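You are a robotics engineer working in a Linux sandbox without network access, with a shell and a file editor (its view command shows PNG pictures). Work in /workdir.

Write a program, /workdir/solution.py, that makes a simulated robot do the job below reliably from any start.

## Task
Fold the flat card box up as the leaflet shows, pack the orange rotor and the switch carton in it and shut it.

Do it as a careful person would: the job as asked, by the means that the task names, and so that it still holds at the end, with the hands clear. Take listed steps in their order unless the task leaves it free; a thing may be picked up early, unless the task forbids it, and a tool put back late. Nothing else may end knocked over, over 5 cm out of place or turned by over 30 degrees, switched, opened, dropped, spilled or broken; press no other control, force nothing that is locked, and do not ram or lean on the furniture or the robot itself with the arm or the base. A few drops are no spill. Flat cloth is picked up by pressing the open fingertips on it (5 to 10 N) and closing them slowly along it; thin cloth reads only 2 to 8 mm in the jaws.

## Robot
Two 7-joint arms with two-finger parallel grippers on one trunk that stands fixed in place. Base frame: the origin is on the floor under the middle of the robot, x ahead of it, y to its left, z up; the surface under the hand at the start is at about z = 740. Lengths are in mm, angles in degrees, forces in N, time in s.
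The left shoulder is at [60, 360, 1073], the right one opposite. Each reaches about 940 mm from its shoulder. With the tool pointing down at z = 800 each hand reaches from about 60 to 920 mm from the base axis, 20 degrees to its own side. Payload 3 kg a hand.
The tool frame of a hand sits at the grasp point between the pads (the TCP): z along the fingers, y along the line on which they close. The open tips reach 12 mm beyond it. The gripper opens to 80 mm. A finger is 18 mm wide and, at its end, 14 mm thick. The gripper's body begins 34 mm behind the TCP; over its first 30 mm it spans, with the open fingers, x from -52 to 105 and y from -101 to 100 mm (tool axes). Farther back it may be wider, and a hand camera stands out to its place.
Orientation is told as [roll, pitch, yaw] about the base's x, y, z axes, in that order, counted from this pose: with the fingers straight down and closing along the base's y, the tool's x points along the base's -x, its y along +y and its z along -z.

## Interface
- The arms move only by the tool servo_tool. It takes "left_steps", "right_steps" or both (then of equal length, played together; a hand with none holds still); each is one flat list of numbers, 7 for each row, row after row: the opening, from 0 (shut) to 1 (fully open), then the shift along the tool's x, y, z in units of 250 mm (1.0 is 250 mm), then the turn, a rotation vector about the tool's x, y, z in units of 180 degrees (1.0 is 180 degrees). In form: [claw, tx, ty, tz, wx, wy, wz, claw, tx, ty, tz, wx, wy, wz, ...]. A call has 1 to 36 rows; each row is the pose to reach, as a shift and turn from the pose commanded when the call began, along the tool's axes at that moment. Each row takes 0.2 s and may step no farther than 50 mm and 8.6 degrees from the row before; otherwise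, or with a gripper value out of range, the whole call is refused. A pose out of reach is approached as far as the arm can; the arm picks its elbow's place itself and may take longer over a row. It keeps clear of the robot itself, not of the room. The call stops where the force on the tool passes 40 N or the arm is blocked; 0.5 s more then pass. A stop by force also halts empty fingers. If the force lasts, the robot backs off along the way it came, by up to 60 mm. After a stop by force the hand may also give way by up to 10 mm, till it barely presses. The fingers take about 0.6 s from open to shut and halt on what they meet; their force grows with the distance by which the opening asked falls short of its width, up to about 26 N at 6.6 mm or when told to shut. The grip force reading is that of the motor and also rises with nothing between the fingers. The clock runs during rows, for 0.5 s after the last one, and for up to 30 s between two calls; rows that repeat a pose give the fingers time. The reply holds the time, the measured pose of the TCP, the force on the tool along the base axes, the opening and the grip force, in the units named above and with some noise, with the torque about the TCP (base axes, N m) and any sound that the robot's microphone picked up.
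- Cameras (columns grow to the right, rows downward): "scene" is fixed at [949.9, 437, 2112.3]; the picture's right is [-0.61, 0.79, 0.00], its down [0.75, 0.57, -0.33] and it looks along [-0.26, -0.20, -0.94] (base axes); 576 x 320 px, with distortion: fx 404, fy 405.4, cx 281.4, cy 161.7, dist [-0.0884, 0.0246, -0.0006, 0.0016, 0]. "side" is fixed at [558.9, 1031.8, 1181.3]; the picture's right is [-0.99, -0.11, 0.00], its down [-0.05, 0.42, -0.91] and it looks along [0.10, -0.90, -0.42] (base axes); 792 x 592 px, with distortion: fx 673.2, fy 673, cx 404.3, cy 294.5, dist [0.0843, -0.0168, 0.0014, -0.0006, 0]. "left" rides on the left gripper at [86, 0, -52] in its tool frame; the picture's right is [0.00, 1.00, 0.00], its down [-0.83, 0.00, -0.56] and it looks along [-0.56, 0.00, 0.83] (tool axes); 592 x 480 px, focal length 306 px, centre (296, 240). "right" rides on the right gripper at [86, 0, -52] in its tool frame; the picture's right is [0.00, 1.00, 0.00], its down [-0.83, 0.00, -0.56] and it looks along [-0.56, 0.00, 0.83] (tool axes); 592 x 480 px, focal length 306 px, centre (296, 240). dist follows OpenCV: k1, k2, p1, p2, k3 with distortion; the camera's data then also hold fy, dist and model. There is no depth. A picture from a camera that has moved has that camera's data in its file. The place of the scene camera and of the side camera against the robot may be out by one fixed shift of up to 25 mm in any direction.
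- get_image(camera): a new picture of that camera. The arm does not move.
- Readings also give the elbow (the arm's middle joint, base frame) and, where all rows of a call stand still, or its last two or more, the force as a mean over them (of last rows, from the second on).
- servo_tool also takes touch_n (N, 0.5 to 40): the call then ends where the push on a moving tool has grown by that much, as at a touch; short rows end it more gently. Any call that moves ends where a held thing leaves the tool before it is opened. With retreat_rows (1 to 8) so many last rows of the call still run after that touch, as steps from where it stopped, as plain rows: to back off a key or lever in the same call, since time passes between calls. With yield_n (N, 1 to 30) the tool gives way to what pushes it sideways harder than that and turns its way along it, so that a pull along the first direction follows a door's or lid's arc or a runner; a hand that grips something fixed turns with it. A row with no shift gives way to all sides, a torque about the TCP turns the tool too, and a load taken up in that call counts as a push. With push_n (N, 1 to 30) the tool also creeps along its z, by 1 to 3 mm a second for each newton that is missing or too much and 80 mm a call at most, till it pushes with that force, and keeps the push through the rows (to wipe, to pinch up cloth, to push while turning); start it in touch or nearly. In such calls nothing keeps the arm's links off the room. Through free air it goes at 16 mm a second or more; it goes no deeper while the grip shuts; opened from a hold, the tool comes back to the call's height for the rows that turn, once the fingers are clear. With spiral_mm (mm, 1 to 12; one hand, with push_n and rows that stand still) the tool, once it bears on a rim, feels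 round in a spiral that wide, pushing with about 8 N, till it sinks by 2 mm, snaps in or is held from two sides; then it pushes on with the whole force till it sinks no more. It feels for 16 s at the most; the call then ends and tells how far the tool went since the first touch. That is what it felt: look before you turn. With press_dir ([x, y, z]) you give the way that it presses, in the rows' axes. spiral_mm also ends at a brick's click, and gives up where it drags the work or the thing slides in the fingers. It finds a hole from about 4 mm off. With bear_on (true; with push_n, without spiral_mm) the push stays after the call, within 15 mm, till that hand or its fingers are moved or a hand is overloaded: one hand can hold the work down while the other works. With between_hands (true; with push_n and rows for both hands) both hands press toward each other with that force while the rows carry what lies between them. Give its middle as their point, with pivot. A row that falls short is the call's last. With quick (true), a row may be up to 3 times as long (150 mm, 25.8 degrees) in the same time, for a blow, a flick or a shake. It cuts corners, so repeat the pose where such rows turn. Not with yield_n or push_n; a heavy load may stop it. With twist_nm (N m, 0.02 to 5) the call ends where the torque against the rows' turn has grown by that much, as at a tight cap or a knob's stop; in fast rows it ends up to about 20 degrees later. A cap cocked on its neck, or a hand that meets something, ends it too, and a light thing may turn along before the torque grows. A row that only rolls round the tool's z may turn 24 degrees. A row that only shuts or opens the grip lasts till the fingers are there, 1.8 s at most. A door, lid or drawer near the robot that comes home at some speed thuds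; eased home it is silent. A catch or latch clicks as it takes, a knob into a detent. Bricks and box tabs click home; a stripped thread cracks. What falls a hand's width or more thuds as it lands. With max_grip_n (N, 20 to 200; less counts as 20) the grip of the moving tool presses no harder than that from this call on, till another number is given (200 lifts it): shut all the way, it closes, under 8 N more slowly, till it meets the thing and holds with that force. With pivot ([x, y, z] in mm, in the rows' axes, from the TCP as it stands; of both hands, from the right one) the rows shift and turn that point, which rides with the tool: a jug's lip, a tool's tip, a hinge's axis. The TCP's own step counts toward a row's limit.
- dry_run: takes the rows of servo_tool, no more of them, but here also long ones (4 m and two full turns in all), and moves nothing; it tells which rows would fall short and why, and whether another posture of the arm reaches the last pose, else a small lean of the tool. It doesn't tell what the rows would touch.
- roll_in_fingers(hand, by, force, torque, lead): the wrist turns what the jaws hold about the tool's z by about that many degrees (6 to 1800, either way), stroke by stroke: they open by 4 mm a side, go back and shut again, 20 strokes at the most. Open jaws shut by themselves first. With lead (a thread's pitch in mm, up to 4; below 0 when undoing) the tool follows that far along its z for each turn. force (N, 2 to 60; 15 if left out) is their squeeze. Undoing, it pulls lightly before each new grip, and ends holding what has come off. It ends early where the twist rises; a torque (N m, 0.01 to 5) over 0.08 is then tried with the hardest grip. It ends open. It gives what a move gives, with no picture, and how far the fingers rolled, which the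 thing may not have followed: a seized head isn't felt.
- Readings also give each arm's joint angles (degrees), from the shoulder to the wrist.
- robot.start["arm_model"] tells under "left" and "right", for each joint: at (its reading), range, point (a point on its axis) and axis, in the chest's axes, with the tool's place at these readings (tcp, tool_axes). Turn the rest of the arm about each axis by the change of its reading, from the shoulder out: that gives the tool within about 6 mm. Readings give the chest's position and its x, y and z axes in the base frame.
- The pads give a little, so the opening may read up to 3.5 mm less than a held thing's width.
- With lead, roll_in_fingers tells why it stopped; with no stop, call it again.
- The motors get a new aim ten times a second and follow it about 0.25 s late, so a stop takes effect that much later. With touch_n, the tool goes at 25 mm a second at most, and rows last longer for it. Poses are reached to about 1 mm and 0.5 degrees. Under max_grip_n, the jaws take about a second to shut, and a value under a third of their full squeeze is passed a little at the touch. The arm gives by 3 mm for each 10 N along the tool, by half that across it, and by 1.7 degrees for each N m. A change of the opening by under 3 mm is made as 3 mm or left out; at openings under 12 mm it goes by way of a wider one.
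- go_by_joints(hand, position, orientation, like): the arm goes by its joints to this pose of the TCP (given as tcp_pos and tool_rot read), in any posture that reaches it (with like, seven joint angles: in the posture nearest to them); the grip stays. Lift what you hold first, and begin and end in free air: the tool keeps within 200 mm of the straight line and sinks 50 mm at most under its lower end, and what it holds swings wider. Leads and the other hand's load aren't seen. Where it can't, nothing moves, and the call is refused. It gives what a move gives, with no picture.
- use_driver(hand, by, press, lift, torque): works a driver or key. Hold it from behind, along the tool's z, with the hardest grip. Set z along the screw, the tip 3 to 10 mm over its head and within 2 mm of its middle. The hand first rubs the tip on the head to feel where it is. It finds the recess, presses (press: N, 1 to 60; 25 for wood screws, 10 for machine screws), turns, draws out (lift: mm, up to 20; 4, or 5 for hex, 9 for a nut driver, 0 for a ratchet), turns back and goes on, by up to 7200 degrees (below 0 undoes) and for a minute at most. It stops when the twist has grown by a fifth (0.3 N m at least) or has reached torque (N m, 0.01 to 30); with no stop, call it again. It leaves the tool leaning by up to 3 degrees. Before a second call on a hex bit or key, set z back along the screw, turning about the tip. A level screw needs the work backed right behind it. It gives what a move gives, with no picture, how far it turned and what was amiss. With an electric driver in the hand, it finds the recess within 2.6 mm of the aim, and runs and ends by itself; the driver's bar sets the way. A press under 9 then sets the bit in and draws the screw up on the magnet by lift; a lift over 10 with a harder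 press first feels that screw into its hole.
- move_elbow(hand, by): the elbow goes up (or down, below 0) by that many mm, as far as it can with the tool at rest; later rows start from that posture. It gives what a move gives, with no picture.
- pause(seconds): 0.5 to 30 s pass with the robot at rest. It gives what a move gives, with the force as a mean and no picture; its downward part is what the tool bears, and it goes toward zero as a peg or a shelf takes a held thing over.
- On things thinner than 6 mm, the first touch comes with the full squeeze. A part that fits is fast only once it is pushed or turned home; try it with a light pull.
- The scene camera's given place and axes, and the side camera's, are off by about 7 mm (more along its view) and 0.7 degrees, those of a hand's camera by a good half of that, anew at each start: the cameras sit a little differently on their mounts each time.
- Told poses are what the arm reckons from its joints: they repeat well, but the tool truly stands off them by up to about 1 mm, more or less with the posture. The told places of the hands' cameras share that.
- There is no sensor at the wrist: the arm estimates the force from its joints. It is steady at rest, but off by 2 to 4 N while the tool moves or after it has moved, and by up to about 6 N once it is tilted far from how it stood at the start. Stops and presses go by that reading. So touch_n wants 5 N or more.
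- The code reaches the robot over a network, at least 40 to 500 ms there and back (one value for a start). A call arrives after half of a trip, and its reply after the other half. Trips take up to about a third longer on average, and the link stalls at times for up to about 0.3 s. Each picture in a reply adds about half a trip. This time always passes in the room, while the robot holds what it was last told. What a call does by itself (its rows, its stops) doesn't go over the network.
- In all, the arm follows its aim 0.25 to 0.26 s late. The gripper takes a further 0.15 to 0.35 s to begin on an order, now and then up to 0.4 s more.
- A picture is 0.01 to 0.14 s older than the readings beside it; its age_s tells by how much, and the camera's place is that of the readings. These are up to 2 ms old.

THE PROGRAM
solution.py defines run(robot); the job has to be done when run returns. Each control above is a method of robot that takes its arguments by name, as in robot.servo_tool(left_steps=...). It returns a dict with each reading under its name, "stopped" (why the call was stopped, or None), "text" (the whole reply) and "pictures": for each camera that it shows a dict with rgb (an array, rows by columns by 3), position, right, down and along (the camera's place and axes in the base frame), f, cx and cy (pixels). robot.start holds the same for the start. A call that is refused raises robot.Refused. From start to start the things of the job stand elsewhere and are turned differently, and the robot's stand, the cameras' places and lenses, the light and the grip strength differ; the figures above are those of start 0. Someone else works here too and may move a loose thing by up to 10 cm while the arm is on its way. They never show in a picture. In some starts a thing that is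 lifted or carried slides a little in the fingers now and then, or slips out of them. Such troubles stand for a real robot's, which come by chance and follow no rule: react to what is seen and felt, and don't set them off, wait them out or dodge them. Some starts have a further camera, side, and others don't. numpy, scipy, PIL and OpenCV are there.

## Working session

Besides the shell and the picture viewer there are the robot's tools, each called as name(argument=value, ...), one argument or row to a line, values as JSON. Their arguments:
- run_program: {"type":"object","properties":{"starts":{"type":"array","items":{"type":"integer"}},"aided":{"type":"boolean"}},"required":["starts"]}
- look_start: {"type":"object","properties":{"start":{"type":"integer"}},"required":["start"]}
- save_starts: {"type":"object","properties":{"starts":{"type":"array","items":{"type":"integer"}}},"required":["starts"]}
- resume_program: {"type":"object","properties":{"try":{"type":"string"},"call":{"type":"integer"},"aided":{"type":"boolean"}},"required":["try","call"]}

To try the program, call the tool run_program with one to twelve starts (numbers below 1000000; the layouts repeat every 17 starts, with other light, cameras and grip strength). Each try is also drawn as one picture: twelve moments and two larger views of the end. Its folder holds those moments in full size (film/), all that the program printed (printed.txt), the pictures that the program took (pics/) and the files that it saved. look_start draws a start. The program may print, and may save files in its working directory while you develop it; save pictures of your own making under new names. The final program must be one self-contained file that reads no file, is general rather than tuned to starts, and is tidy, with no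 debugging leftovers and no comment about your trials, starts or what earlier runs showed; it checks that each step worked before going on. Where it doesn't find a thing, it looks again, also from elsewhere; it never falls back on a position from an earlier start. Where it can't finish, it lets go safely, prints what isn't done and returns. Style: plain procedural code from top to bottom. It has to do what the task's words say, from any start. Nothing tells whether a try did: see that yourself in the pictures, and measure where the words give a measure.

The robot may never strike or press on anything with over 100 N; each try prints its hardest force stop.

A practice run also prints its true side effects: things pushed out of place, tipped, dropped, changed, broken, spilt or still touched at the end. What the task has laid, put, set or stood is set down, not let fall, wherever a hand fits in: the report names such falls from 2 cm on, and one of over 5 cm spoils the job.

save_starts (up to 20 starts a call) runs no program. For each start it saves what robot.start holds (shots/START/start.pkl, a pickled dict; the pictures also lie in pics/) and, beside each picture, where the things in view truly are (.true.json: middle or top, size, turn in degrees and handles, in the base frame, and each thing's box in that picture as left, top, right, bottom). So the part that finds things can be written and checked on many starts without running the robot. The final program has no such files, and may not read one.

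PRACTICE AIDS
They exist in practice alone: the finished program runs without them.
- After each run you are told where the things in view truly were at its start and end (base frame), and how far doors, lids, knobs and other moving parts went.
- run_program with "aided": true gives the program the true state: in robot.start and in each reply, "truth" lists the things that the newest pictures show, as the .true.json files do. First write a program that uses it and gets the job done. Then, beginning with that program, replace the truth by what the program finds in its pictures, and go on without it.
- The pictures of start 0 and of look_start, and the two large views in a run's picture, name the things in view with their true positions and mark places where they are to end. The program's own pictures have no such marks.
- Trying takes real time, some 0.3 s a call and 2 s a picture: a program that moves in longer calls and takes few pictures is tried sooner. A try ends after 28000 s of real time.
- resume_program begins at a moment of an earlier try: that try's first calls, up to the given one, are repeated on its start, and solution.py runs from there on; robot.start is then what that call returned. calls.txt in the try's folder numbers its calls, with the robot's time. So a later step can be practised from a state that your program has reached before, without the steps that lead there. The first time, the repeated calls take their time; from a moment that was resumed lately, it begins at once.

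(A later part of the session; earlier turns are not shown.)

resume_program(
  try="080_start56",
  call=500,
)

```text
start 56: the program ran to its end; ended at 981 s after 1 calls; force stops 1, the hardest at 69 N; side effects: none; picture: runs/108_start56/film.png
truly, at the start (base frame, mm): flat card box middle [746.0, 295.0, 741.0], turned 17.0 degrees; orange rotor middle [747.0, -68.0, 749.0], turned -125.0 degrees; flat card box inside top [745.0, 296.0, 743.0], turned 17.0 degrees; switch carton middle [609.0, -36.0, 749.0], turned -30.0 degrees; flat card box left back ear middle [600.0, 368.0, 741.0], turned to 0.0 degrees (shut 90.0, open 0.0); flat card box left lid wing middle [577.0, 478.0, 741.0], turned to 0.0 degrees (shut 90.0, open 0.0); flat card box left side middle [633.0, 260.0, 741.0], turned to 0.0 degrees (shut 90.0, open 0.0); flat card box back wall middle [713.0, 403.0, 741.0], turned to -0.0 degrees (shut 90.0, open 0.0); flat card box lid middle [681.0, 506.0, 741.0], turned to 0.0 degrees (shut 90.0, open 0.0); flat card box lid flap middle [651.0, 605.0, 741.0], turned to 0.0 degrees (shut 90.0, open 0.0); flat card box left front ear middle [666.0, 153.0, 741.0], turned to -0.0 degrees (shut 90.0, open 0.0)
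truly, at the end (base frame, mm): flat card box middle [596.0, 93.0, 741.0], turned 0.0 degrees; orange rotor middle [629.0, 120.0, 752.0], turned -45.0 degrees; flat card box inside top [596.0, 95.0, 743.0], turned 0.0 degrees; switch carton middle [555.0, 75.0, 752.0], turned 89.0 degrees; flat card box lid flap middle [598.0, 382.0, 852.0], turned to 50.5 degrees (shut 90.0, open 0.0); flat card box lid middle [597.0, 302.0, 797.0], turned to 0.8 degrees (shut 90.0, open 0.0); flat card box wall top middle [595.0, 9.0, 795.0], turned to 86.4 degrees (shut 90.0, open 0.0); flat card box left lid wing middle [510.0, 297.0, 817.0], turned to 88.6 degrees (shut 90.0, open 0.0); flat card box right lid wing middle [684.0, 296.0, 817.0], turned to 90.1 degrees (shut 90.0, open 0.0); flat card box front wall middle [595.0, 6.0, 768.0], turned to 89.5 degrees (shut 90.0, open 0.0); flat card box inner wall middle [595.0, 13.0, 769.0], turned to 92.8 degrees (shut 90.0, open 0.0); flat card box right front ear middle [658.0, 9.0, 769.0], turned to 89.6 degrees (shut 90.0, open 0.0); flat card box left front ear middle [532.0, 10.0, 769.0], turned to 89.6 degrees (shut 90.0, open 0.0); flat card box right side middle [688.0, 92.0, 768.0], turned to 89.0 degrees (shut 90.0, open 0.0); flat card box left side middle [504.0, 93.0, 768.0], turned to 89.0 degrees (shut 90.0, open 0.0); flat card box back wall middle [596.0, 204.0, 752.0], turned to 23.8 degrees (shut 90.0, open 0.0)
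truly, parts that move: flat card box left back ear turns from 90 (shut) to 0 (open) degrees: 0 at the start, -1.2 to 169.5 on the way, 88.2 at the end; flat card box left lid wing turns from 90 (shut) to 0 (open) degrees: 0 at the start, 0 to 165.2 on the way, 88.6 at the end; flat card box left side turns from 90 (shut) to 0 (open) degrees: 0 at the start, -0.1 to 135.2 on the way, 89 at the end; flat card box back wall turns from 90 (shut) to 0 (open) degrees: -0 at the start, -0.2 to 23.9 on the way, 23.8 at the end; flat card box lid turns from 90 (shut) to 0 (open) degrees: 0 at the start, 0 to 12.5 on the way, 0.8 at the end; flat card box lid flap turns from 90 (shut) to 0 (open) degrees: 0 at the start, 0 to 108.3 on the way, 50.5 at the end; flat card box left front ear turns from 90 (shut) to 0 (open) degrees: -0 at the start, -1.2 to 162.3 on the way, 89.6 at the end; flat card box front wall turns from 90 (shut) to 0 (open) degrees: -0 at the start, -0 to 90.5 on the way, 89.5 at the end
```

```bash
cd /workdir; cp dev/final_107.py solution.py
```

```text
(no output)
```

run_program(
  starts=[90,91,92,93,95,96,97,98,99,100,101,111],
)

```text
start 90: the program ran to its end; ended at 838 s after 495 calls; force stops 0; side effects: none; picture: runs/109_start90/film.png
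truly, at the start (base frame, mm): flat card box middle [746.0, 295.0, 741.0], turned 17.0 degrees; orange rotor middle [747.0, -68.0, 749.0], turned -125.0 degrees; flat card box inside top [745.0, 296.0, 743.0], turned 17.0 degrees; switch carton middle [609.0, -36.0, 749.0], turned -30.0 degrees; flat card box left back ear middle [600.0, 368.0, 741.0], turned to 0.0 degrees (shut 90.0, open 0.0); flat card box left side middle [633.0, 260.0, 741.0], turned to 0.0 degrees (shut 90.0, open 0.0); flat card box left lid wing middle [577.0, 478.0, 741.0], turned to 0.0 degrees (shut 90.0, open 0.0); flat card box back wall middle [713.0, 403.0, 741.0], turned to -0.0 degrees (shut 90.0, open 0.0); flat card box left front ear middle [666.0, 153.0, 741.0], turned to -0.0 degrees (shut 90.0, open 0.0); flat card box lid middle [681.0, 506.0, 741.0], turned to 0.0 degrees (shut 90.0, open 0.0); flat card box front wall middle [779.0, 186.0, 741.0], turned to -0.0 degrees (shut 90.0, open 0.0); flat card box wall top middle [788.0, 158.0, 741.0], turned to -0.0 degrees (shut 90.0, open 0.0); flat card box lid flap middle [651.0, 605.0, 741.0], turned to 0.0 degrees (shut 90.0, open 0.0); flat card box right back ear middle [826.0, 437.0, 741.0], turned to 0.0 degrees (shut 90.0, open 0.0); flat card box right side middle [859.0, 329.0, 741.0], turned to 0.0 degrees (shut 90.0, open 0.0); flat card box inner wall middle [796.0, 130.0, 741.0], turned to -0.0 degrees (shut 90.0, open 0.0)
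truly, at the end (base frame, mm): flat card box middle [596.0, 84.0, 741.0], turned -1.0 degrees; orange rotor middle [634.0, 108.0, 752.0], turned -46.0 degrees; flat card box inside top [596.0, 86.0, 743.0], turned -1.0 degrees; switch carton middle [556.0, 58.0, 752.0], turned 89.0 degrees; flat card box wall top middle [595.0, 0.0, 795.0], turned to 88.2 degrees (shut 90.0, open 0.0); flat card box lid flap middle [595.0, 9.0, 772.0], turned to 87.2 degrees (shut 90.0, open 0.0); flat card box front wall middle [595.0, -3.0, 768.0], turned to 89.5 degrees (shut 90.0, open 0.0); flat card box inner wall middle [595.0, 4.0, 769.0], turned to 91.0 degrees (shut 90.0, open 0.0); flat card box right front ear middle [657.0, 0.0, 768.0], turned to 89.6 degrees (shut 90.0, open 0.0); flat card box left front ear middle [532.0, 1.0, 768.0], turned to 89.6 degrees (shut 90.0, open 0.0); flat card box lid middle [596.0, 91.0, 794.0], turned to 92.5 degrees (shut 90.0, open 0.0); flat card box left lid wing middle [509.0, 89.0, 774.0], turned to 89.8 degrees (shut 90.0, open 0.0); flat card box right lid wing middle [683.0, 87.0, 774.0], turned to 89.1 degrees (shut 90.0, open 0.0); flat card box right side middle [688.0, 83.0, 768.0], turned to 89.3 degrees (shut 90.0, open 0.0); flat card box left side middle [504.0, 85.0, 768.0], turned to 89.3 degrees (shut 90.0, open 0.0); flat card box back wall middle [597.0, 171.0, 768.0], turned to 87.7 degrees (shut 90.0, open 0.0)
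truly, parts that move: flat card box left back ear turns from 90 (shut) to 0 (open) degrees: 0 at the start, -2 to 168.9 on the way, 89.5 at the end; flat card box left side turns from 90 (shut) to 0 (open) degrees: 0 at the start, -1 to 135.9 on the way, 89.3 at the end; flat card box left lid wing turns from 90 (shut) to 0 (open) degrees: 0 at the start, 0 to 170.1 on the way, 89.8 at the end; flat card box back wall turns from 90 (shut) to 0 (open) degrees: -0 at the start, -0.2 to 90.5 on the way, 87.7 at the end; flat card box left front ear turns from 90 (shut) to 0 (open) degrees: -0 at the start, -1.9 to 162.8 on the way, 89.6 at the end; flat card box lid turns from 90 (shut) to 0 (open) degrees: 0 at the start, -1.4 to 92.5 on the way, 92.5 at the end; flat card box front wall turns from 90 (shut) to 0 (open) degrees: -0 at the start, -0 to 90.5 on the way, 89.5 at the end; flat card box wall top turns from 90 (shut) to 0 (open) degrees: -0 at the start, -0.2 to 98.5 on the way, 88.2 at the end
The box is folded, packed and shut.

start 91: the program ran to its end; ended at 1034 s after 531 calls; force stops 0; side effects: none; picture: runs/109_start91/film.png
truly, at the start (base frame, mm): flat card box middle [696.0, 204.0, 741.0], turned 1.0 degrees; orange rotor middle [760.0, -114.0, 749.0], turned -116.0 degrees; flat card box inside top [696.0, 205.0, 743.0], turned 1.0 degrees; switch carton middle [602.0, -73.0, 749.0], turned -101.0 degrees; flat card box left back ear middle [577.0, 314.0, 741.0], turned to 0.0 degrees (shut 90.0, open 0.0); flat card box left side middle [578.0, 202.0, 741.0], turned to 0.0 degrees (shut 90.0, open 0.0); flat card box left lid wing middle [585.0, 427.0, 741.0], turned to 0.0 degrees (shut 90.0, open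 0.0); flat card box left front ear middle [580.0, 89.0, 741.0], turned to -0.0 degrees (shut 90.0, open 0.0); flat card box back wall middle [695.0, 317.0, 741.0], turned to -0.0 degrees (shut 90.0, open 0.0); flat card box lid middle [693.0, 425.0, 741.0], turned to 0.0 degrees (shut 90.0, open 0.0); flat card box front wall middle [698.0, 90.0, 741.0], turned to -0.0 degrees (shut 90.0, open 0.0); flat card box wall top middle [699.0, 61.0, 741.0], turned to -0.0 degrees (shut 90.0, open 0.0); flat card box inner wall middle [699.0, 31.0, 741.0], turned to -0.0 degrees (shut 90.0, open 0.0); red t-shirt middle [754.0, -760.0, 742.0], its own corners (two of the hem, then the upper outer ends) [[494.0, -943.0, 742.0], [494.0, -578.0, 743.0], [881.0, -486.0, 743.0], [881.0, -1035.0, 743.0]], the middle of its top edge [978.0, -760.0, 742.0], 100% lying open; flat card box right back ear middle [813.0, 318.0, 741.0], turned to 0.0 degrees (shut 90.0, open 0.0); flat card box lid flap middle [691.0, 528.0, 741.0], turned to 0.0 degrees (shut 90.0, open 0.0)
truly, at the end (base frame, mm): flat card box middle [596.0, 89.0, 741.0], turned 0.0 degrees; orange rotor middle [633.0, 118.0, 752.0], turned -45.0 degrees; flat card box inside top [596.0, 91.0, 743.0], turned 0.0 degrees; switch carton middle [555.0, 64.0, 752.0], turned -90.0 degrees; flat card box wall top middle [596.0, 6.0, 795.0], turned to 79.8 degrees (shut 90.0, open 0.0); flat card box lid flap middle [596.0, 14.0, 772.0], turned to 87.5 degrees (shut 90.0, open 0.0); flat card box front wall middle [596.0, 2.0, 768.0], turned to 89.6 degrees (shut 90.0, open 0.0); flat card box inner wall middle [596.0, 9.0, 770.0], turned to 99.3 degrees (shut 90.0, open 0.0); flat card box left front ear middle [533.0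, 6.0, 768.0], turned to 89.6 degrees (shut 90.0, open 0.0); flat card box right front ear middle [658.0, 6.0, 768.0], turned to 89.6 degrees (shut 90.0, open 0.0); flat card box lid middle [596.0, 96.0, 794.0], turned to 92.3 degrees (shut 90.0, open 0.0); flat card box left lid wing middle [509.0, 93.0, 773.0], turned to 89.7 degrees (shut 90.0, open 0.0); flat card box right lid wing middle [682.0, 93.0, 773.0], turned to 90.7 degrees (shut 90.0, open 0.0); flat card box left side middle [504.0, 89.0, 768.0], turned to 89.3 degrees (shut 90.0, open 0.0); flat card box right side middle [688.0, 89.0, 768.0], turned to 89.3 degrees (shut 90.0, open 0.0); flat card box back wall middle [596.0, 177.0, 768.0], turned to 88.0 degrees (shut 90.0, open 0.0)
truly, parts that move: flat card box left back ear turns from 90 (shut) to 0 (open) degrees: 0 at the start, -2.2 to 171.1 on the way, 90.1 at the end; flat card box left side turns from 90 (shut) to 0 (open) degrees: 0 at the start, -0.8 to 136.1 on the way, 89.3 at the end; flat card box left lid wing turns from 90 (shut) to 0 (open) degrees: 0 at the start, 0 to 167.7 on the way, 89.7 at the end; flat card box left front ear turns from 90 (shut) to 0 (open) degrees: -0 at the start, -2.2 to 161.6 on the way, 89.6 at the end; flat card box back wall turns from 90 (shut) to 0 (open) degrees: -0 at the start, -1.1 to 90.5 on the way, 88 at the end; flat card box lid turns from 90 (shut) to 0 (open) degrees: 0 at the start, -1.4 to 92.3 on the way, 92.3 at the end; flat card box front wall turns from 90 (shut) to 0 (open) degrees: -0 at the start, -0 to 90.8 on the way, 89.6 at the end; flat card box wall top turns from 90 (shut) to 0 (open) degrees: -0 at the start, -0.2 to 81 on the way, 79.8 at the end
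moving the carton aside: stopped in row 6 (right hand): the force on the tool changed by as much as was asked; the commanded pose now lies on the row's line, as far along as the tool got
The box is folded, packed and shut.

start 92: the program ran to its end; ended at 762 s after 445 calls; force stops 0; side effects: none; picture: runs/109_start92/film.png
truly, at the start (base frame, mm): flat card box middle [670.0, 100.0, 741.0], turned 1.0 degrees; orange rotor middle [851.0, -262.0, 749.0], turned 47.0 degrees; flat card box inside top [670.0, 102.0, 743.0], turned 1.0 degrees; switch carton middle [685.0, -197.0, 749.0], turned -79.0 degrees; flat card box left back ear middle [551.0, 212.0, 741.0], turned to 0.0 degrees (shut 90.0, open 0.0); flat card box left lid wing middle [560.0, 324.0, 741.0], turned to 0.0 degrees (shut 90.0, open 0.0); flat card box back wall middle [669.0, 214.0, 741.0], turned to -0.0 degrees (shut 90.0, open 0.0); flat card box lid middle [668.0, 322.0, 741.0], turned to 0.0 degrees (shut 90.0, open 0.0); flat card box left side middle [552.0, 99.0, 741.0], turned to 0.0 degrees (shut 90.0, open 0.0); flat card box lid flap middle [666.0, 425.0, 741.0], turned to 0.0 degrees (shut 90.0, open 0.0); flat card box right back ear middle [787.0, 214.0, 741.0], turned to 0.0 degrees (shut 90.0, open 0.0); flat card box right lid wing middle [775.0, 326.0, 741.0], turned to 0.0 degrees (shut 90.0, open 0.0); flat card box left front ear middle [554.0, -13.0, 741.0], turned to -0.0 degrees (shut 90.0, open 0.0); flat card box right side middle [788.0, 102.0, 741.0], turned to 0.0 degrees (shut 90.0, open 0.0); flat card box front wall middle [672.0, -13.0, 741.0], turned to -0.0 degrees (shut 90.0, open 0.0); flat card box wall top middle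 [672.0, -43.0, 741.0], turned to -0.0 degrees (shut 90.0, open 0.0)
truly, at the end (base frame, mm): flat card box middle [599.0, 83.0, 741.0], turned 1.0 degrees; orange rotor middle [636.0, 111.0, 752.0], turned 136.0 degrees; flat card box inside top [599.0, 85.0, 743.0], turned 1.0 degrees; switch carton middle [559.0, 58.0, 752.0], turned -89.0 degrees; flat card box wall top middle [600.0, -1.0, 795.0], turned to 88.2 degrees (shut 90.0, open 0.0); flat card box lid flap middle [600.0, 8.0, 773.0], turned to 87.5 degrees (shut 90.0, open 0.0); flat card box front wall middle [600.0, -4.0, 768.0], turned to 89.5 degrees (shut 90.0, open 0.0); flat card box inner wall middle [600.0, 3.0, 769.0], turned to 91.1 degrees (shut 90.0, open 0.0); flat card box right front ear middle [662.0, 0.0, 768.0], turned to 89.6 degrees (shut 90.0, open 0.0); flat card box left front ear middle [537.0, -1.0, 768.0], turned to 89.6 degrees (shut 90.0, open 0.0); flat card box lid middle [599.0, 90.0, 795.0], turned to 92.1 degrees (shut 90.0, open 0.0); flat card box right lid wing middle [686.0, 87.0, 774.0], turned to 89.0 degrees (shut 90.0, open 0.0); flat card box left lid wing middle [511.0, 86.0, 774.0], turned to 88.7 degrees (shut 90.0, open 0.0); flat card box right side middle [691.0, 84.0, 768.0], turned to 89.3 degrees (shut 90.0, open 0.0); flat card box left side middle [507.0, 82.0, 768.0], turned to 89.3 degrees (shut 90.0, open 0.0); flat card box back wall middle [598.0, 171.0, 768.0], turned to 87.6 degrees (shut 90.0, open 0.0)
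truly, parts that move: flat card box left back ear turns from 90 (shut) to 0 (open) degrees: 0 at the start, -1.8 to 170.1 on the way, 89.5 at the end; flat card box left lid wing turns from 90 (shut) to 0 (open) degrees: 0 at the start, -0.1 to 167.8 on the way, 88.7 at the end; flat card box back wall turns from 90 (shut) to 0 (open) degrees: -0 at the start, -0.2 to 90.5 on the way, 87.6 at the end; flat card box lid turns from 90 (shut) to 0 (open) degrees: 0 at the start, -1 to 92.1 on the way, 92.1 at the end; flat card box left side turns from 90 (shut) to 0 (open) degrees: 0 at the start, -0.4 to 135.8 on the way, 89.3 at the end; flat card box lid flap turns from 90 (shut) to 0 (open) degrees: 0 at the start, 0 to 110 on the way, 87.5 at the end; flat card box right back ear turns from 90 (shut) to 0 (open) degrees: 0 at the start, -0.6 to 169.7 on the way, 89.5 at the end; flat card box right lid wing turns from 90 (shut) to 0 (open) degrees: 0 at the start, 0 to 168.5 on the way, 89 at the end
The box is folded, packed and shut.

start 93: the program ran to its end; ended at 814 s after 430 calls; force stops 0; side effects: none; picture: runs/109_start93/film.png
truly, at the start (base frame, mm): flat card box middle [570.0, 187.0, 741.0], turned 2.0 degrees; orange rotor middle [781.0, -156.0, 749.0], turned -28.0 degrees; flat card box inside top [570.0, 188.0, 743.0], turned 2.0 degrees; switch carton middle [544.0, -175.0, 749.0], turned -119.0 degrees; flat card box back wall middle [566.0, 300.0, 741.0], turned to -0.0 degrees (shut 90.0, open 0.0); flat card box right back ear middle [684.0, 304.0, 741.0], turned to 0.0 degrees (shut 90.0, open 0.0); flat card box lid middle [562.0, 408.0, 741.0], turned to 0.0 degrees (shut 90.0, open 0.0); flat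 card box right lid wing middle [669.0, 415.0, 741.0], turned to 0.0 degrees (shut 90.0, open 0.0); flat card box right side middle [688.0, 191.0, 741.0], turned to 0.0 degrees (shut 90.0, open 0.0); flat card box left back ear middle [448.0, 295.0, 741.0], turned to 0.0 degrees (shut 90.0, open 0.0); flat card box left lid wing middle [454.0, 407.0, 741.0], turned to 0.0 degrees (shut 90.0, open 0.0); flat card box lid flap middle [557.0, 511.0, 741.0], turned to 0.0 degrees (shut 90.0, open 0.0); flat card box left side middle [452.0, 182.0, 741.0], turned to 0.0 degrees (shut 90.0, open 0.0); flat card box inner wall middle [577.0, 14.0, 741.0], turned to -0.0 degrees (shut 90.0, open 0.0); flat card box front wall middle [575.0, 74.0, 741.0], turned to -0.0 degrees (shut 90.0, open 0.0); flat card box right front ear middle [693.0, 79.0, 741.0], turned to -0.0 degrees (shut 90.0, open 0.0)
truly, at the end (base frame, mm): flat card box middle [465.0, 175.0, 741.0], turned 1.0 degrees; orange rotor middle [503.0, 203.0, 752.0], turned 46.0 degrees; flat card box inside top [465.0, 176.0, 743.0], turned 1.0 degrees; switch carton middle [427.0, 150.0, 752.0], turned -89.0 degrees; flat card box wall top middle [466.0, 91.0, 795.0], turned to 89.4 degrees (shut 90.0, open 0.0); flat card box lid flap middle [466.0, 99.0, 772.0], turned to 87.4 degrees (shut 90.0, open 0.0); flat card box front wall middle [466.0, 88.0, 768.0], turned to 89.5 degrees (shut 90.0, open 0.0); flat card box inner wall middle [466.0, 95.0, 768.0], turned to 89.9 degrees (shut 90.0, open 0.0); flat card box right front ear middle [529.0, 92.0, 768.0], turned to 89.6 degrees (shut 90.0, open 0.0); flat card box left front ear middle [404.0, 90.0, 768.0], turned to 89.6 degrees (shut 90.0, open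 0.0); flat card box lid middle [465.0, 182.0, 794.0], turned to 92.3 degrees (shut 90.0, open 0.0); flat card box right lid wing middle [552.0, 179.0, 774.0], turned to 89.8 degrees (shut 90.0, open 0.0); flat card box left lid wing middle [378.0, 177.0, 774.0], turned to 89.2 degrees (shut 90.0, open 0.0); flat card box right side middle [557.0, 176.0, 768.0], turned to 89.3 degrees (shut 90.0, open 0.0); flat card box left side middle [373.0, 173.0, 768.0], turned to 89.3 degrees (shut 90.0, open 0.0); flat card box back wall middle [464.0, 262.0, 768.0], turned to 87.8 degrees (shut 90.0, open 0.0)
truly, parts that move: flat card box back wall turns from 90 (shut) to 0 (open) degrees: -0 at the start, -0.2 to 90.5 on the way, 87.8 at the end; flat card box right back ear turns from 90 (shut) to 0 (open) degrees: 0 at the start, -1.1 to 167.9 on the way, 89.8 at the end; flat card box lid turns from 90 (shut) to 0 (open) degrees: 0 at the start, -1 to 92.3 on the way, 92.3 at the end; flat card box right lid wing turns from 90 (shut) to 0 (open) degrees: 0 at the start, 0 to 168.5 on the way, 89.8 at the end; flat card box right side turns from 90 (shut) to 0 (open) degrees: 0 at the start, 0 to 135.1 on the way, 89.3 at the end; flat card box left back ear turns from 90 (shut) to 0 (open) degrees: 0 at the start, -1.6 to 168.9 on the way, 89.8 at the end; flat card box left lid wing turns from 90 (shut) to 0 (open) degrees: 0 at the start, 0 to 167.8 on the way, 89.2 at the end; flat card box lid flap turns from 90 (shut) to 0 (open) degrees: 0 at the start, 0 to 112.8 on the way, 87.4 at the end
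The box is folded, packed and shut.

start 95: the program ran to its end; ended at 801 s after 422 calls; force stops 0; side effects: none; picture: runs/109_start95/film.png
truly, at the start (base frame, mm): flat card box middle [644.0, 115.0, 741.0], turned 8.0 degrees; orange rotor middle [599.0, -127.0, 749.0], turned -50.0 degrees; flat card box inside top [644.0, 117.0, 743.0], turned 8.0 degrees; switch carton middle [620.0, -261.0, 749.0], turned -137.0 degrees; flat card box back wall middle [629.0, 228.0, 741.0], turned to -0.0 degrees (shut 90.0, open 0.0); flat card box left back ear middle [512.0, 211.0, 741.0], turned to 0.0 degrees (shut 90.0, open 0.0); flat card box lid middle [615.0, 335.0, 741.0], turned to 0.0 degrees (shut 90.0, open 0.0); flat card box left lid wing middle [508.0, 324.0, 741.0], turned to 0.0 degrees (shut 90.0, open 0.0); flat card box right back ear middle [746.0, 243.0, 741.0], turned to 0.0 degrees (shut 90.0, open 0.0); flat card box left side middle [527.0, 100.0, 741.0], turned to 0.0 degrees (shut 90.0, open 0.0); flat card box right lid wing middle [721.0, 352.0, 741.0], turned to 0.0 degrees (shut 90.0, open 0.0); flat card box right side middle [762.0, 131.0, 741.0], turned to 0.0 degrees (shut 90.0, open 0.0); flat card box lid flap middle [601.0, 437.0, 741.0], turned to 0.0 degrees (shut 90.0, open 0.0); flat card box front wall middle [659.0, 3.0, 741.0], turned to -0.0 degrees (shut 90.0, open 0.0); flat card box inner wall middle [667.0, -56.0, 741.0], turned to -0.0 degrees (shut 90.0, open 0.0); leaflet middle [915.0, 144.0, 873.0], turned -90.0 degrees
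truly, at the end (base frame, mm): flat card box middle [470.0, 172.0, 741.0], turned 3.0 degrees; orange rotor middle [507.0, 198.0, 752.0], turned 47.0 degrees; flat card box inside top [470.0, 173.0, 743.0], turned 3.0 degrees; switch carton middle [433.0, 141.0, 752.0], turned -87.0 degrees; flat card box wall top middle [475.0, 88.0, 795.0], turned to 89.4 degrees (shut 90.0, open 0.0); flat card box lid flap middle [474.0, 97.0, 772.0], turned to 87.2 degrees (shut 90.0, open 0.0); flat card box front wall middle [475.0, 85.0, 768.0], turned to 89.5 degrees (shut 90.0, open 0.0); flat card box inner wall middle [474.0, 92.0, 768.0], turned to 89.8 degrees (shut 90.0, open 0.0); flat card box right front ear middle [537.0, 92.0, 768.0], turned to 89.6 degrees (shut 90.0, open 0.0); flat card box left front ear middle [412.0, 85.0, 768.0], turned to 89.6 degrees (shut 90.0, open 0.0); flat card box lid middle [470.0, 179.0, 794.0], turned to 92.5 degrees (shut 90.0, open 0.0); flat card box right lid wing middle [557.0, 180.0, 774.0], turned to 89.5 degrees (shut 90.0, open 0.0); flat card box left lid wing middle [383.0, 171.0, 774.0], turned to 89.6 degrees (shut 90.0, open 0.0); flat card box right side middle [562.0, 176.0, 768.0], turned to 89.3 degrees (shut 90.0, open 0.0); flat card box left side middle [378.0, 167.0, 768.0], turned to 89.3 degrees (shut 90.0, open 0.0); flat card box back wall middle [466.0, 259.0, 768.0], turned to 87.6 degrees (shut 90.0, open 0.0)
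truly, parts that move: flat card box back wall turns from 90 (shut) to 0 (open) degrees: -0 at the start, -0.3 to 90.5 on the way, 87.6 at the end; flat card box left back ear turns from 90 (shut) to 0 (open) degrees: 0 at the start, -1.7 to 168.9 on the way, 89.4 at the end; flat card box lid turns from 90 (shut) to 0 (open) degrees: 0 at the start, 0 to 92.5 on the way, 92.5 at the end; flat card box left lid wing turns from 90 (shut) to 0 (open) degrees: 0 at the start, 0 to 169.1 on the way, 89.6 at the end; flat card box right back ear turns from 90 (shut) to 0 (open) degrees: 0 at the start, -0.9 to 172 on the way, 89.4 at the end; flat card box left side turns from 90 (shut) to 0 (open) degrees: 0 at the start, 0 to 135.7 on the way, 89.3 at the end; flat card box right lid wing turns from 90 (shut) to 0 (open) degrees: 0 at the start, 0 to 168.8 on the way, 89.5 at the end; flat card box right side turns from 90 (shut) to 0 (open) degrees: 0 at the start, 0 to 135 on the way, 89.3 at the end
The box is folded, packed and shut.

start 96: the program ran to its end; ended at 825 s after 457 calls; force stops 0; side effects: none; picture: runs/109_start96/film.png
truly, at the start (base frame, mm): flat card box middle [568.0, 65.0, 741.0], turned -2.0 degrees; orange rotor middle [636.0, -211.0, 749.0], turned -89.0 degrees; flat card box inside top [568.0, 67.0, 743.0], turned -2.0 degrees; switch carton middle [497.0, -232.0, 749.0], turned -21.0 degrees; flat card box left back ear middle [454.0, 182.0, 741.0], turned to 0.0 degrees (shut 90.0, open 0.0); flat card box back wall middle [572.0, 178.0, 741.0], turned to -0.0 degrees (shut 90.0, open 0.0); flat card box left lid wing middle [469.0, 294.0, 741.0], turned to 0.0 degrees (shut 90.0, open 0.0);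 flat card box lid middle [576.0, 286.0, 741.0], turned to 0.0 degrees (shut 90.0, open 0.0); flat card box left side middle [449.0, 70.0, 741.0], turned to 0.0 degrees (shut 90.0, open 0.0); flat card box inner wall middle [561.0, -108.0, 741.0], turned to -0.0 degrees (shut 90.0, open 0.0); flat card box wall top middle [562.0, -78.0, 741.0], turned to -0.0 degrees (shut 90.0, open 0.0); flat card box right back ear middle [690.0, 173.0, 741.0], turned to 0.0 degrees (shut 90.0, open 0.0); flat card box front wall middle [563.0, -48.0, 741.0], turned to -0.0 degrees (shut 90.0, open 0.0); flat card box right lid wing middle [684.0, 285.0, 741.0], turned to 0.0 degrees (shut 90.0, open 0.0); flat card box left front ear middle [445.0, -43.0, 741.0], turned to -0.0 degrees (shut 90.0, open 0.0); flat card box right side middle [686.0, 60.0, 741.0], turned to 0.0 degrees (shut 90.0, open 0.0)
truly, at the end (base frame, mm): flat card box middle [465.0, 173.0, 741.0], turned 2.0 degrees; orange rotor middle [500.0, 204.0, 752.0], turned -43.0 degrees; flat card box inside top [464.0, 175.0, 743.0], turned 2.0 degrees; switch carton middle [426.0, 146.0, 752.0], turned 92.0 degrees; flat card box wall top middle [468.0, 90.0, 795.0], turned to 89.4 degrees (shut 90.0, open 0.0); flat card box lid flap middle [467.0, 98.0, 773.0], turned to 87.6 degrees (shut 90.0, open 0.0); flat card box front wall middle [468.0, 86.0, 768.0], turned to 89.5 degrees (shut 90.0, open 0.0); flat card box inner wall middle [467.0, 93.0, 768.0], turned to 89.8 degrees (shut 90.0, open 0.0); flat card box right front ear middle [530.0, 92.0, 768.0], turned to 89.6 degrees (shut 90.0, open 0.0); flat card box left front ear middle [405.0, 87.0, 768.0], turned to 89.6 degrees (shut 90.0, open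 0.0); flat card box lid middle [464.0, 180.0, 795.0], turned to 92.1 degrees (shut 90.0, open 0.0); flat card box right lid wing middle [551.0, 180.0, 774.0], turned to 90.1 degrees (shut 90.0, open 0.0); flat card box left lid wing middle [377.0, 173.0, 774.0], turned to 88.4 degrees (shut 90.0, open 0.0); flat card box right side middle [556.0, 176.0, 768.0], turned to 89.2 degrees (shut 90.0, open 0.0); flat card box left side middle [373.0, 170.0, 768.0], turned to 89.2 degrees (shut 90.0, open 0.0); flat card box back wall middle [461.0, 261.0, 768.0], turned to 87.6 degrees (shut 90.0, open 0.0)
truly, parts that move: flat card box left back ear turns from 90 (shut) to 0 (open) degrees: 0 at the start, -1.9 to 169.3 on the way, 89.5 at the end; flat card box back wall turns from 90 (shut) to 0 (open) degrees: -0 at the start, -0.2 to 90.5 on the way, 87.6 at the end; flat card box left lid wing turns from 90 (shut) to 0 (open) degrees: 0 at the start, -0.1 to 166.1 on the way, 88.4 at the end; flat card box lid turns from 90 (shut) to 0 (open) degrees: 0 at the start, -1 to 92.1 on the way, 92.1 at the end; flat card box left side turns from 90 (shut) to 0 (open) degrees: 0 at the start, -0.1 to 135.9 on the way, 89.2 at the end; flat card box inner wall turns from 90 (shut) to 0 (open) degrees: -0 at the start, -0 to 107.6 on the way, 89.8 at the end; flat card box wall top turns from 90 (shut) to 0 (open) degrees: -0 at the start, -0.2 to 97.8 on the way, 89.4 at the end; flat card box right back ear turns from 90 (shut) to 0 (open) degrees: 0 at the start, -2.1 to 172 on the way, 89.5 at the end
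packing the rotor: the rotor is not in the fingers
The box is folded, packed and shut.

start 97: the program ran to its end; ended at 1001 s after 532 calls; force stops 1, the hardest at 40 N; side effects: none; picture: runs/109_start97/film.png
truly, at the start (base frame, mm): flat card box middle [652.0, 215.0, 741.0], turned 29.0 degrees; orange rotor middle [752.0, -101.0, 749.0], turned 27.0 degrees; flat card box inside top [652.0, 217.0, 743.0], turned 29.0 degrees; switch carton middle [580.0, -40.0, 749.0], turned -43.0 degrees; flat card box left back ear middle [494.0, 256.0, 741.0], turned to 0.0 degrees (shut 90.0, open 0.0); flat card box back wall middle [597.0, 314.0, 741.0], turned to -0.0 degrees (shut 90.0, open 0.0); flat card box left lid wing middle [449.0, 359.0, 741.0], turned to 0.0 degrees (shut 90.0, open 0.0); flat card box lid middle [544.0, 408.0, 741.0], turned to -0.0 degrees (shut 90.0, open 0.0); flat card box left side middle [549.0, 157.0, 741.0], turned to 0.0 degrees (shut 90.0, open 0.0); flat card box left front ear middle [605.0, 59.0, 741.0], turned to -0.0 degrees (shut 90.0, open 0.0); flat card box right back ear middle [700.0, 371.0, 741.0], turned to 0.0 degrees (shut 90.0, open 0.0); flat card box right lid wing middle [636.0, 464.0, 741.0], turned to 0.0 degrees (shut 90.0, open 0.0); flat card box lid flap middle [493.0, 498.0, 741.0], turned to 0.0 degrees (shut 90.0, open 0.0); flat card box right side middle [755.0, 273.0, 741.0], turned to -0.0 degrees (shut 90.0, open 0.0); flat card box front wall middle [708.0, 117.0, 741.0], turned to -0.0 degrees (shut 90.0, open 0.0); flat card box inner wall middle [737.0, 65.0, 741.0], turned to -0.0 degrees (shut 90.0, open 0.0)
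truly, at the end (base frame, mm): flat card box middle [547.0, 127.0, 741.0], turned -1.0 degrees; orange rotor middle [586.0, 152.0, 752.0], turned 132.0 degrees; flat card box inside top [547.0, 129.0, 743.0], turned -1.0 degrees; switch carton middle [507.0, 100.0, 752.0], turned 90.0 degrees; flat card box wall top middle [546.0, 44.0, 795.0], turned to 87.6 degrees (shut 90.0, open 0.0); flat card box lid flap middle [546.0, 52.0, 773.0], turned to 87.6 degrees (shut 90.0, open 0.0); flat card box front wall middle [546.0, 40.0, 768.0], turned to 89.5 degrees (shut 90.0, open 0.0); flat card box inner wall middle [546.0, 48.0, 769.0], turned to 91.6 degrees (shut 90.0, open 0.0); flat card box left front ear middle [484.0, 44.0, 768.0], turned to 89.6 degrees (shut 90.0, open 0.0); flat card box right front ear middle [609.0, 43.0, 768.0], turned to 89.6 degrees (shut 90.0, open 0.0); flat card box lid middle [547.0, 134.0, 795.0], turned to 92.1 degrees (shut 90.0, open 0.0); flat card box left lid wing middle [459.0, 132.0, 774.0], turned to 88.6 degrees (shut 90.0, open 0.0); flat card box right lid wing middle [634.0, 130.0, 774.0], turned to 89.8 degrees (shut 90.0, open 0.0); flat card box left side middle [455.0, 128.0, 768.0], turned to 89.2 degrees (shut 90.0, open 0.0); flat card box right side middle [639.0, 126.0, 768.0], turned to 89.2 degrees (shut 90.0, open 0.0); flat card box back wall middle [548.0, 215.0, 768.0], turned to 87.6 degrees (shut 90.0, open 0.0)
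truly, parts that move: flat card box left back ear turns from 90 (shut) to 0 (open) degrees: 0 at the start, -2.5 to 169.8 on the way, 89.5 at the end; flat card box back wall turns from 90 (shut) to 0 (open) degrees: -0 at the start, -0.1 to 90.5 on the way, 87.6 at the end; flat card box left lid wing turns from 90 (shut) to 0 (open) degrees: 0 at the start, 0 to 166.8 on the way, 88.6 at the end; flat card box lid turns from 90 (shut) to 0 (open) degrees: -0 at the start, -0 to 92.1 on the way, 92.1 at the end; flat card box left side turns from 90 (shut) to 0 (open) degrees: 0 at the start, -0.1 to 136.4 on the way, 89.2 at the end; flat card box left front ear turns from 90 (shut) to 0 (open) degrees: -0 at the start, -2.4 to 163.6 on the way, 89.6 at the end; flat card box right back ear turns from 90 (shut) to 0 (open) degrees: 0 at the start, -0.6 to 167.7 on the way, 89.5 at the end; flat card box right lid wing turns from 90 (shut) to 0 (open) degrees: 0 at the start, 0 to 169 on the way, 89.8 at the end
The box is folded, packed and shut.

start 98: the program ran to its end; ended at 743 s after 438 calls; force stops 0; side effects: none; picture: runs/109_start98/film.png
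truly, at the start (base frame, mm): flat card box middle [587.0, 126.0, 741.0], turned 17.0 degrees; orange rotor middle [758.0, -135.0, 749.0], turned 65.0 degrees; flat card box inside top [587.0, 128.0, 743.0], turned 17.0 degrees; switch carton middle [556.0, -208.0, 749.0], turned 16.0 degrees; flat card box lid middle [523.0, 338.0, 741.0], turned to 0.0 degrees (shut 90.0, open 0.0); flat card box back wall middle [554.0, 235.0, 741.0], turned to -0.0 degrees (shut 90.0, open 0.0); flat card box right lid wing middle [625.0, 373.0, 741.0], turned to 0.0 degrees (shut 90.0, open 0.0); flat card box right back ear middle [668.0, 268.0, 741.0], turned to 0.0 degrees (shut 90.0, open 0.0); flat card box left lid wing middle [419.0, 310.0, 741.0], turned to 0.0 degrees (shut 90.0, open 0.0); flat card box lid flap middle [493.0, 437.0, 741.0], turned to 0.0 degrees (shut 90.0, open 0.0); flat card box left back ear middle [442.0, 200.0, 741.0], turned to 0.0 degrees (shut 90.0, open 0.0); flat card box right side middle [700.0, 161.0, 741.0], turned to 0.0 degrees (shut 90.0, open 0.0); flat card box left side middle [474.0, 92.0, 741.0], turned to 0.0 degrees (shut 90.0, open 0.0); flat card box inner wall middle [638.0, -39.0, 741.0], turned to -0.0 degrees (shut 90.0, open 0.0); flat card box wall top middle [629.0, -11.0, 741.0], turned to -0.0 degrees (shut 90.0, open 0.0); flat card box left front ear middle [507.0, -16.0, 741.0], turned to -0.0 degrees (shut 90.0, open 0.0)
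truly, at the end (base frame, mm): flat card box middle [504.0, 162.0, 741.0], turned 3.0 degrees; orange rotor middle [540.0, 190.0, 752.0], turned 135.0 degrees; flat card box inside top [504.0, 163.0, 743.0], turned 3.0 degrees; switch carton middle [466.0, 134.0, 752.0], turned 93.0 degrees; flat card box wall top middle [508.0, 78.0, 795.0], turned to 88.3 degrees (shut 90.0, open 0.0); flat card box lid flap middle [508.0, 86.0, 774.0], turned to 88.1 degrees (shut 90.0, open 0.0); flat card box front wall middle [509.0, 75.0, 768.0], turned to 89.5 degrees (shut 90.0, open 0.0); flat card box inner wall middle [508.0, 82.0, 769.0], turned to 90.9 degrees (shut 90.0, open 0.0); flat card box left front ear middle [446.0, 75.0, 768.0], turned to 89.6 degrees (shut 90.0, open 0.0); flat card box right front ear middle [571.0, 81.0, 768.0], turned to 89.6 degrees (shut 90.0, open 0.0); flat card box lid middle [504.0, 168.0, 795.0], turned to 91.6 degrees (shut 90.0, open 0.0); flat card box right lid wing middle [591.0, 169.0, 775.0], turned to 88.9 degrees (shut 90.0, open 0.0); flat card box left lid wing middle [417.0, 160.0, 775.0], turned to 88.8 degrees (shut 90.0, open 0.0); flat card box left side middle [412.0, 157.0, 768.0], turned to 89.2 degrees (shut 90.0, open 0.0); flat card box right side middle [596.0, 166.0, 768.0], turned to 89.2 degrees (shut 90.0, open 0.0); flat card box back wall middle [500.0, 249.0, 768.0], turned to 87.9 degrees (shut 90.0, open 0.0)
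truly, parts that move: flat card box lid turns from 90 (shut) to 0 (open) degrees: 0 at the start, -1 to 91.6 on the way, 91.6 at the end; flat card box back wall turns from 90 (shut) to 0 (open) degrees: -0 at the start, -0.1 to 90.5 on the way, 87.9 at the end; flat card box right lid wing turns from 90 (shut) to 0 (open) degrees: 0 at the start, 0 to 168 on the way, 88.9 at the end; flat card box right back ear turns from 90 (shut) to 0 (open) degrees: 0 at the start, -0.5 to 168.2 on the way, 89.9 at the end; flat card box left lid wing turns from 90 (shut) to 0 (open) degrees: 0 at the start, -0.1 to 167.7 on the way, 88.8 at the end; flat card box lid flap turns from 90 (shut) to 0 (open) degrees: 0 at the start, 0 to 113.4 on the way, 88.1 at the end; flat card box left back ear turns from 90 (shut) to 0 (open) degrees: 0 at the start, -1.2 to 167.7 on the way, 89.9 at the end; flat card box right side turns from 90 (shut) to 0 (open) degrees: 0 at the start, 0 to 134.7 on the way, 89.2 at the end
The box is folded, packed and shut.

start 99: the program ran to its end; ended at 784 s after 467 calls; force stops 0; side effects: none; picture: runs/109_start99/film.png
truly, at the start (base frame, mm): flat card box middle [569.0, 142.0, 741.0], turned 15.0 degrees; orange rotor middle [770.0, -194.0, 749.0], turned -74.0 degrees; flat card box inside top [569.0, 143.0, 743.0], turned 15.0 degrees; switch carton middle [427.0, -231.0, 749.0], turned -97.0 degrees; flat card box right back ear middle [655.0, 280.0, 741.0], turned to 0.0 degrees (shut 90.0, open 0.0); flat card box back wall middle [541.0, 251.0, 741.0], turned to -0.0 degrees (shut 90.0, open 0.0); flat card box right side middle [684.0, 172.0, 741.0], turned to 0.0 degrees (shut 90.0, open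 0.0); flat card box right lid wing middle [616.0, 386.0, 741.0], turned to 0.0 degrees (shut 90.0, open 0.0); flat card box lid middle [513.0, 356.0, 741.0], turned to 0.0 degrees (shut 90.0, open 0.0); flat card box left back ear middle [427.0, 220.0, 741.0], turned to 0.0 degrees (shut 90.0, open 0.0); leaflet middle [859.0, 189.0, 873.0], turned -95.0 degrees; flat card box left lid wing middle [408.0, 331.0, 741.0], turned to 0.0 degrees (shut 90.0, open 0.0); flat card box left side middle [455.0, 111.0, 741.0], turned to 0.0 degrees (shut 90.0, open 0.0); flat card box lid flap middle [487.0, 456.0, 741.0], turned to 0.0 degrees (shut 90.0, open 0.0); flat card box right front ear middle [712.0, 63.0, 741.0], turned to -0.0 degrees (shut 90.0, open 0.0); flat card box front wall middle [598.0, 32.0, 741.0], turned to -0.0 degrees (shut 90.0, open 0.0)
truly, at the end (base frame, mm): flat card box middle [468.0, 176.0, 741.0], turned 2.0 degrees; orange rotor middle [504.0, 205.0, 752.0], turned 48.0 degrees; flat card box inside top [468.0, 177.0, 743.0], turned 2.0 degrees; switch carton middle [429.0, 148.0, 752.0], turned -88.0 degrees; flat card box wall top middle [471.0, 92.0, 795.0], turned to 89.2 degrees (shut 90.0, open 0.0); flat card box lid flap middle [470.0, 100.0, 774.0], turned to 87.7 degrees (shut 90.0, open 0.0); flat card box front wall middle [471.0, 89.0, 768.0], turned to 89.5 degrees (shut 90.0, open 0.0); flat card box inner wall middle [470.0, 96.0, 769.0], turned to 90.1 degrees (shut 90.0, open 0.0); flat card box left front ear middle [408.0, 90.0, 768.0], turned to 89.6 degrees (shut 90.0, open 0.0); flat card box right front ear middle [533.0, 94.0, 768.0], turned to 89.6 degrees (shut 90.0, open 0.0); flat card box lid middle [468.0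, 183.0, 795.0], turned to 91.9 degrees (shut 90.0, open 0.0); flat card box left lid wing middle [380.0, 177.0, 775.0], turned to 88.4 degrees (shut 90.0, open 0.0); flat card box right lid wing middle [555.0, 182.0, 775.0], turned to 88.6 degrees (shut 90.0, open 0.0); flat card box left side middle [376.0, 173.0, 768.0], turned to 89.2 degrees (shut 90.0, open 0.0); flat card box right side middle [560.0, 178.0, 768.0], turned to 89.2 degrees (shut 90.0, open 0.0); flat card box back wall middle [465.0, 263.0, 768.0], turned to 87.6 degrees (shut 90.0, open 0.0)
truly, parts that move: flat card box right back ear turns from 90 (shut) to 0 (open) degrees: 0 at the start, -0.4 to 167.6 on the way, 89.5 at the end; flat card box back wall turns from 90 (shut) to 0 (open) degrees: -0 at the start, -0.2 to 90.5 on the way, 87.6 at the end; flat card box right side turns from 90 (shut) to 0 (open) degrees: 0 at the start, 0 to 134.5 on the way, 89.2 at the end; flat card box right lid wing turns from 90 (shut) to 0 (open) degrees: 0 at the start, 0 to 167.6 on the way, 88.6 at the end; flat card box lid turns from 90 (shut) to 0 (open) degrees: 0 at the start, -1.3 to 91.9 on the way, 91.9 at the end; flat card box left back ear turns from 90 (shut) to 0 (open) degrees: 0 at the start, -2 to 169.3 on the way, 89.5 at the end; flat card box left lid wing turns from 90 (shut) to 0 (open) degrees: 0 at the start, 0 to 167.6 on the way, 88.4 at the end; flat card box left side turns from 90 (shut) to 0 (open) degrees: 0 at the start, 0 to 136 on the way, 89.2 at the end
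packing the rotor: the rotor is not in the fingers
The box is folded, packed and shut.

start 100: the program ran to its end; ended at 841 s after 432 calls; force stops 0; side effects: none; picture: runs/109_start100/film.png
truly, at the start (base frame, mm): flat card box middle [539.0, 113.0, 741.0], turned 15.0 degrees; orange rotor middle [677.0, -138.0, 749.0], turned 134.0 degrees; flat card box inside top [538.0, 114.0, 743.0], turned 15.0 degrees; switch carton middle [479.0, -195.0, 749.0], turned 67.0 degrees; flat card box back wall middle [510.0, 222.0, 741.0], turned to -0.0 degrees (shut 90.0, open 0.0); flat card box left back ear middle [396.0, 191.0, 741.0], turned to 0.0 degrees (shut 90.0, open 0.0); flat card box lid middle [482.0, 327.0, 741.0], turned to -0.0 degrees (shut 90.0, open 0.0); flat card box left lid wing middle [377.0, 302.0, 741.0], turned to 0.0 degrees (shut 90.0, open 0.0); flat card box right back ear middle [624.0, 252.0, 741.0], turned to 0.0 degrees (shut 90.0, open 0.0); flat card box left side middle [424.0, 82.0, 741.0], turned to 0.0 degrees (shut 90.0, open 0.0); flat card box right lid wing middle [585.0, 357.0, 741.0], turned to 0.0 degrees (shut 90.0, open 0.0); flat card box right side middle [653.0, 143.0, 741.0], turned to 0.0 degrees (shut 90.0, open 0.0); flat card box lid flap middle [455.0, 427.0, 741.0], turned to 0.0 degrees (shut 90.0, open 0.0); flat card box front wall middle [568.0, 3.0, 741.0], turned to -0.0 degrees (shut 90.0, open 0.0); flat card box left front ear middle [453.0, -26.0, 741.0], turned to -0.0 degrees (shut 90.0, open 0.0); flat card box wall top middle [575.0, -26.0, 741.0], turned to -0.0 degrees (shut 90.0, open 0.0)
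truly, at the end (base frame, mm): flat card box middle [491.0, 159.0, 741.0], turned 2.0 degrees; orange rotor middle [528.0, 190.0, 752.0], turned -133.0 degrees; flat card box inside top [491.0, 161.0, 743.0], turned 2.0 degrees; switch carton middle [451.0, 133.0, 752.0], turned 92.0 degrees; flat card box wall top middle [493.0, 76.0, 795.0], turned to 89.0 degrees (shut 90.0, open 0.0); flat card box lid flap middle [493.0, 84.0, 772.0], turned to 87.3 degrees (shut 90.0, open 0.0); flat card box front wall middle [494.0, 72.0, 768.0], turned to 89.5 degrees (shut 90.0, open 0.0); flat card box inner wall middle [493.0, 80.0, 769.0], turned to 90.2 degrees (shut 90.0, open 0.0); flat card box left front ear middle [431.0, 74.0, 768.0], turned to 89.6 degrees (shut 90.0, open 0.0); flat card box right front ear middle [556.0, 78.0, 768.0], turned to 89.6 degrees (shut 90.0, open 0.0); flat card box lid middle [491.0, 166.0, 794.0], turned to 92.4 degrees (shut 90.0, open 0.0); flat card box left lid wing middle [404.0, 160.0, 774.0], turned to 89.3 degrees (shut 90.0, open 0.0); flat card box right lid wing middle [578.0, 166.0, 774.0], turned to 90.5 degrees (shut 90.0, open 0.0); flat card box left side middle [399.0, 156.0, 768.0], turned to 89.3 degrees (shut 90.0, open 0.0); flat card box right side middle [583.0, 162.0, 768.0], turned to 89.3 degrees (shut 90.0, open 0.0); flat card box back wall middle [488.0, 247.0, 768.0], turned to 87.7 degrees (shut 90.0, open 0.0)
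truly, parts that move: flat card box back wall turns from 90 (shut) to 0 (open) degrees: -0 at the start, -0.4 to 90.5 on the way, 87.7 at the end; flat card box left back ear turns from 90 (shut) to 0 (open) degrees: 0 at the start, -2.6 to 168.5 on the way, 89.5 at the end; flat card box lid turns from 90 (shut) to 0 (open) degrees: -0 at the start, -1.1 to 92.4 on the way, 92.4 at the end; flat card box left lid wing turns from 90 (shut) to 0 (open) degrees: 0 at the start, -0.6 to 167.1 on the way, 89.3 at the end; flat card box right back ear turns from 90 (shut) to 0 (open) degrees: 0 at the start, 0 to 168.7 on the way, 89.5 at the end; flat card box left side turns from 90 (shut) to 0 (open) degrees: 0 at the start, -0.8 to 136.4 on the way, 89.3 at the end; flat card box right lid wing turns from 90 (shut) to 0 (open) degrees: 0 at the start, 0 to 169.2 on the way, 90.5 at the end; flat card box right side turns from 90 (shut) to 0 (open) degrees: 0 at the start, 0 to 134.2 on the way, 89.3 at the end
The box is folded, packed and shut.

start 101: the program ran to its end; ended at 803 s after 452 calls; force stops 0; side effects: none; picture: runs/109_start101/film.png
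truly, at the start (base frame, mm): flat card box middle [535.0, 155.0, 741.0], turned 7.0 degrees; orange rotor middle [711.0, -176.0, 749.0], turned 26.0 degrees; flat card box inside top [535.0, 156.0, 743.0], turned 7.0 degrees; switch carton middle [505.0, -109.0, 749.0], turned -24.0 degrees; flat card box back wall middle [521.0, 267.0, 741.0], turned to -0.0 degrees (shut 90.0, open 0.0); flat card box left back ear middle [404.0, 252.0, 741.0], turned to 0.0 degrees (shut 90.0, open 0.0); flat card box left side middle [418.0, 140.0, 741.0], turned to 0.0 degrees (shut 90.0, open 0.0); flat card box lid middle [508.0, 374.0, 741.0], turned to 0.0 degrees (shut 90.0, open 0.0); flat card box right back ear middle [638.0, 281.0, 741.0], turned to 0.0 degrees (shut 90.0, open 0.0); flat card box left lid wing middle [400.0, 364.0, 741.0], turned to 0.0 degrees (shut 90.0, open 0.0); flat card box right side middle [652.0, 169.0, 741.0], turned to 0.0 degrees (shut 90.0, open 0.0); flat card box front wall middle [549.0, 42.0, 741.0], turned to -0.0 degrees (shut 90.0, open 0.0); flat card box left front ear middle [432.0, 28.0, 741.0], turned to -0.0 degrees (shut 90.0, open 0.0); flat card box wall top middle [553.0, 13.0, 741.0], turned to -0.0 degrees (shut 90.0, open 0.0); flat card box right lid wing middle [614.0, 391.0, 741.0], turned to 0.0 degrees (shut 90.0, open 0.0); flat card box inner wall middle [557.0, -16.0, 741.0], turned to -0.0 degrees (shut 90.0, open 0.0)
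truly, at the end (base frame, mm): flat card box middle [503.0, 165.0, 741.0], turned 1.0 degrees; orange rotor middle [540.0, 194.0, 752.0], turned 136.0 degrees; flat card box inside top [503.0, 167.0, 743.0], turned 1.0 degrees; switch carton middle [463.0, 138.0, 752.0], turned 90.0 degrees; flat card box wall top middle [504.0, 81.0, 795.0], turned to 89.0 degrees (shut 90.0, open 0.0); flat card box lid flap middle [504.0, 90.0, 773.0], turned to 87.6 degrees (shut 90.0, open 0.0); flat card box front wall middle [504.0, 78.0, 768.0], turned to 89.5 degrees (shut 90.0, open 0.0); flat card box inner wall middle [504.0, 85.0, 769.0], turned to 90.2 degrees (shut 90.0, open 0.0); flat card box left front ear middle [442.0, 81.0, 768.0], turned to 89.6 degrees (shut 90.0, open 0.0); flat card box right front ear middle [567.0, 83.0, 768.0], turned to 89.6 degrees (shut 90.0, open 0.0); flat card box lid middle [503.0, 172.0, 795.0], turned to 92.1 degrees (shut 90.0, open 0.0); flat card box left lid wing middle [415.0, 167.0, 774.0], turned to 88.5 degrees (shut 90.0, open 0.0); flat card box right lid wing middle [590.0, 170.0, 774.0], turned to 89.7 degrees (shut 90.0, open 0.0); flat card box left side middle [411.0, 163.0, 768.0], turned to 89.2 degrees (shut 90.0, open 0.0); flat card box right side middle [595.0, 167.0, 768.0], turned to 89.2 degrees (shut 90.0, open 0.0); flat card box back wall middle [501.0, 253.0, 768.0], turned to 87.6 degrees (shut 90.0, open 0.0)
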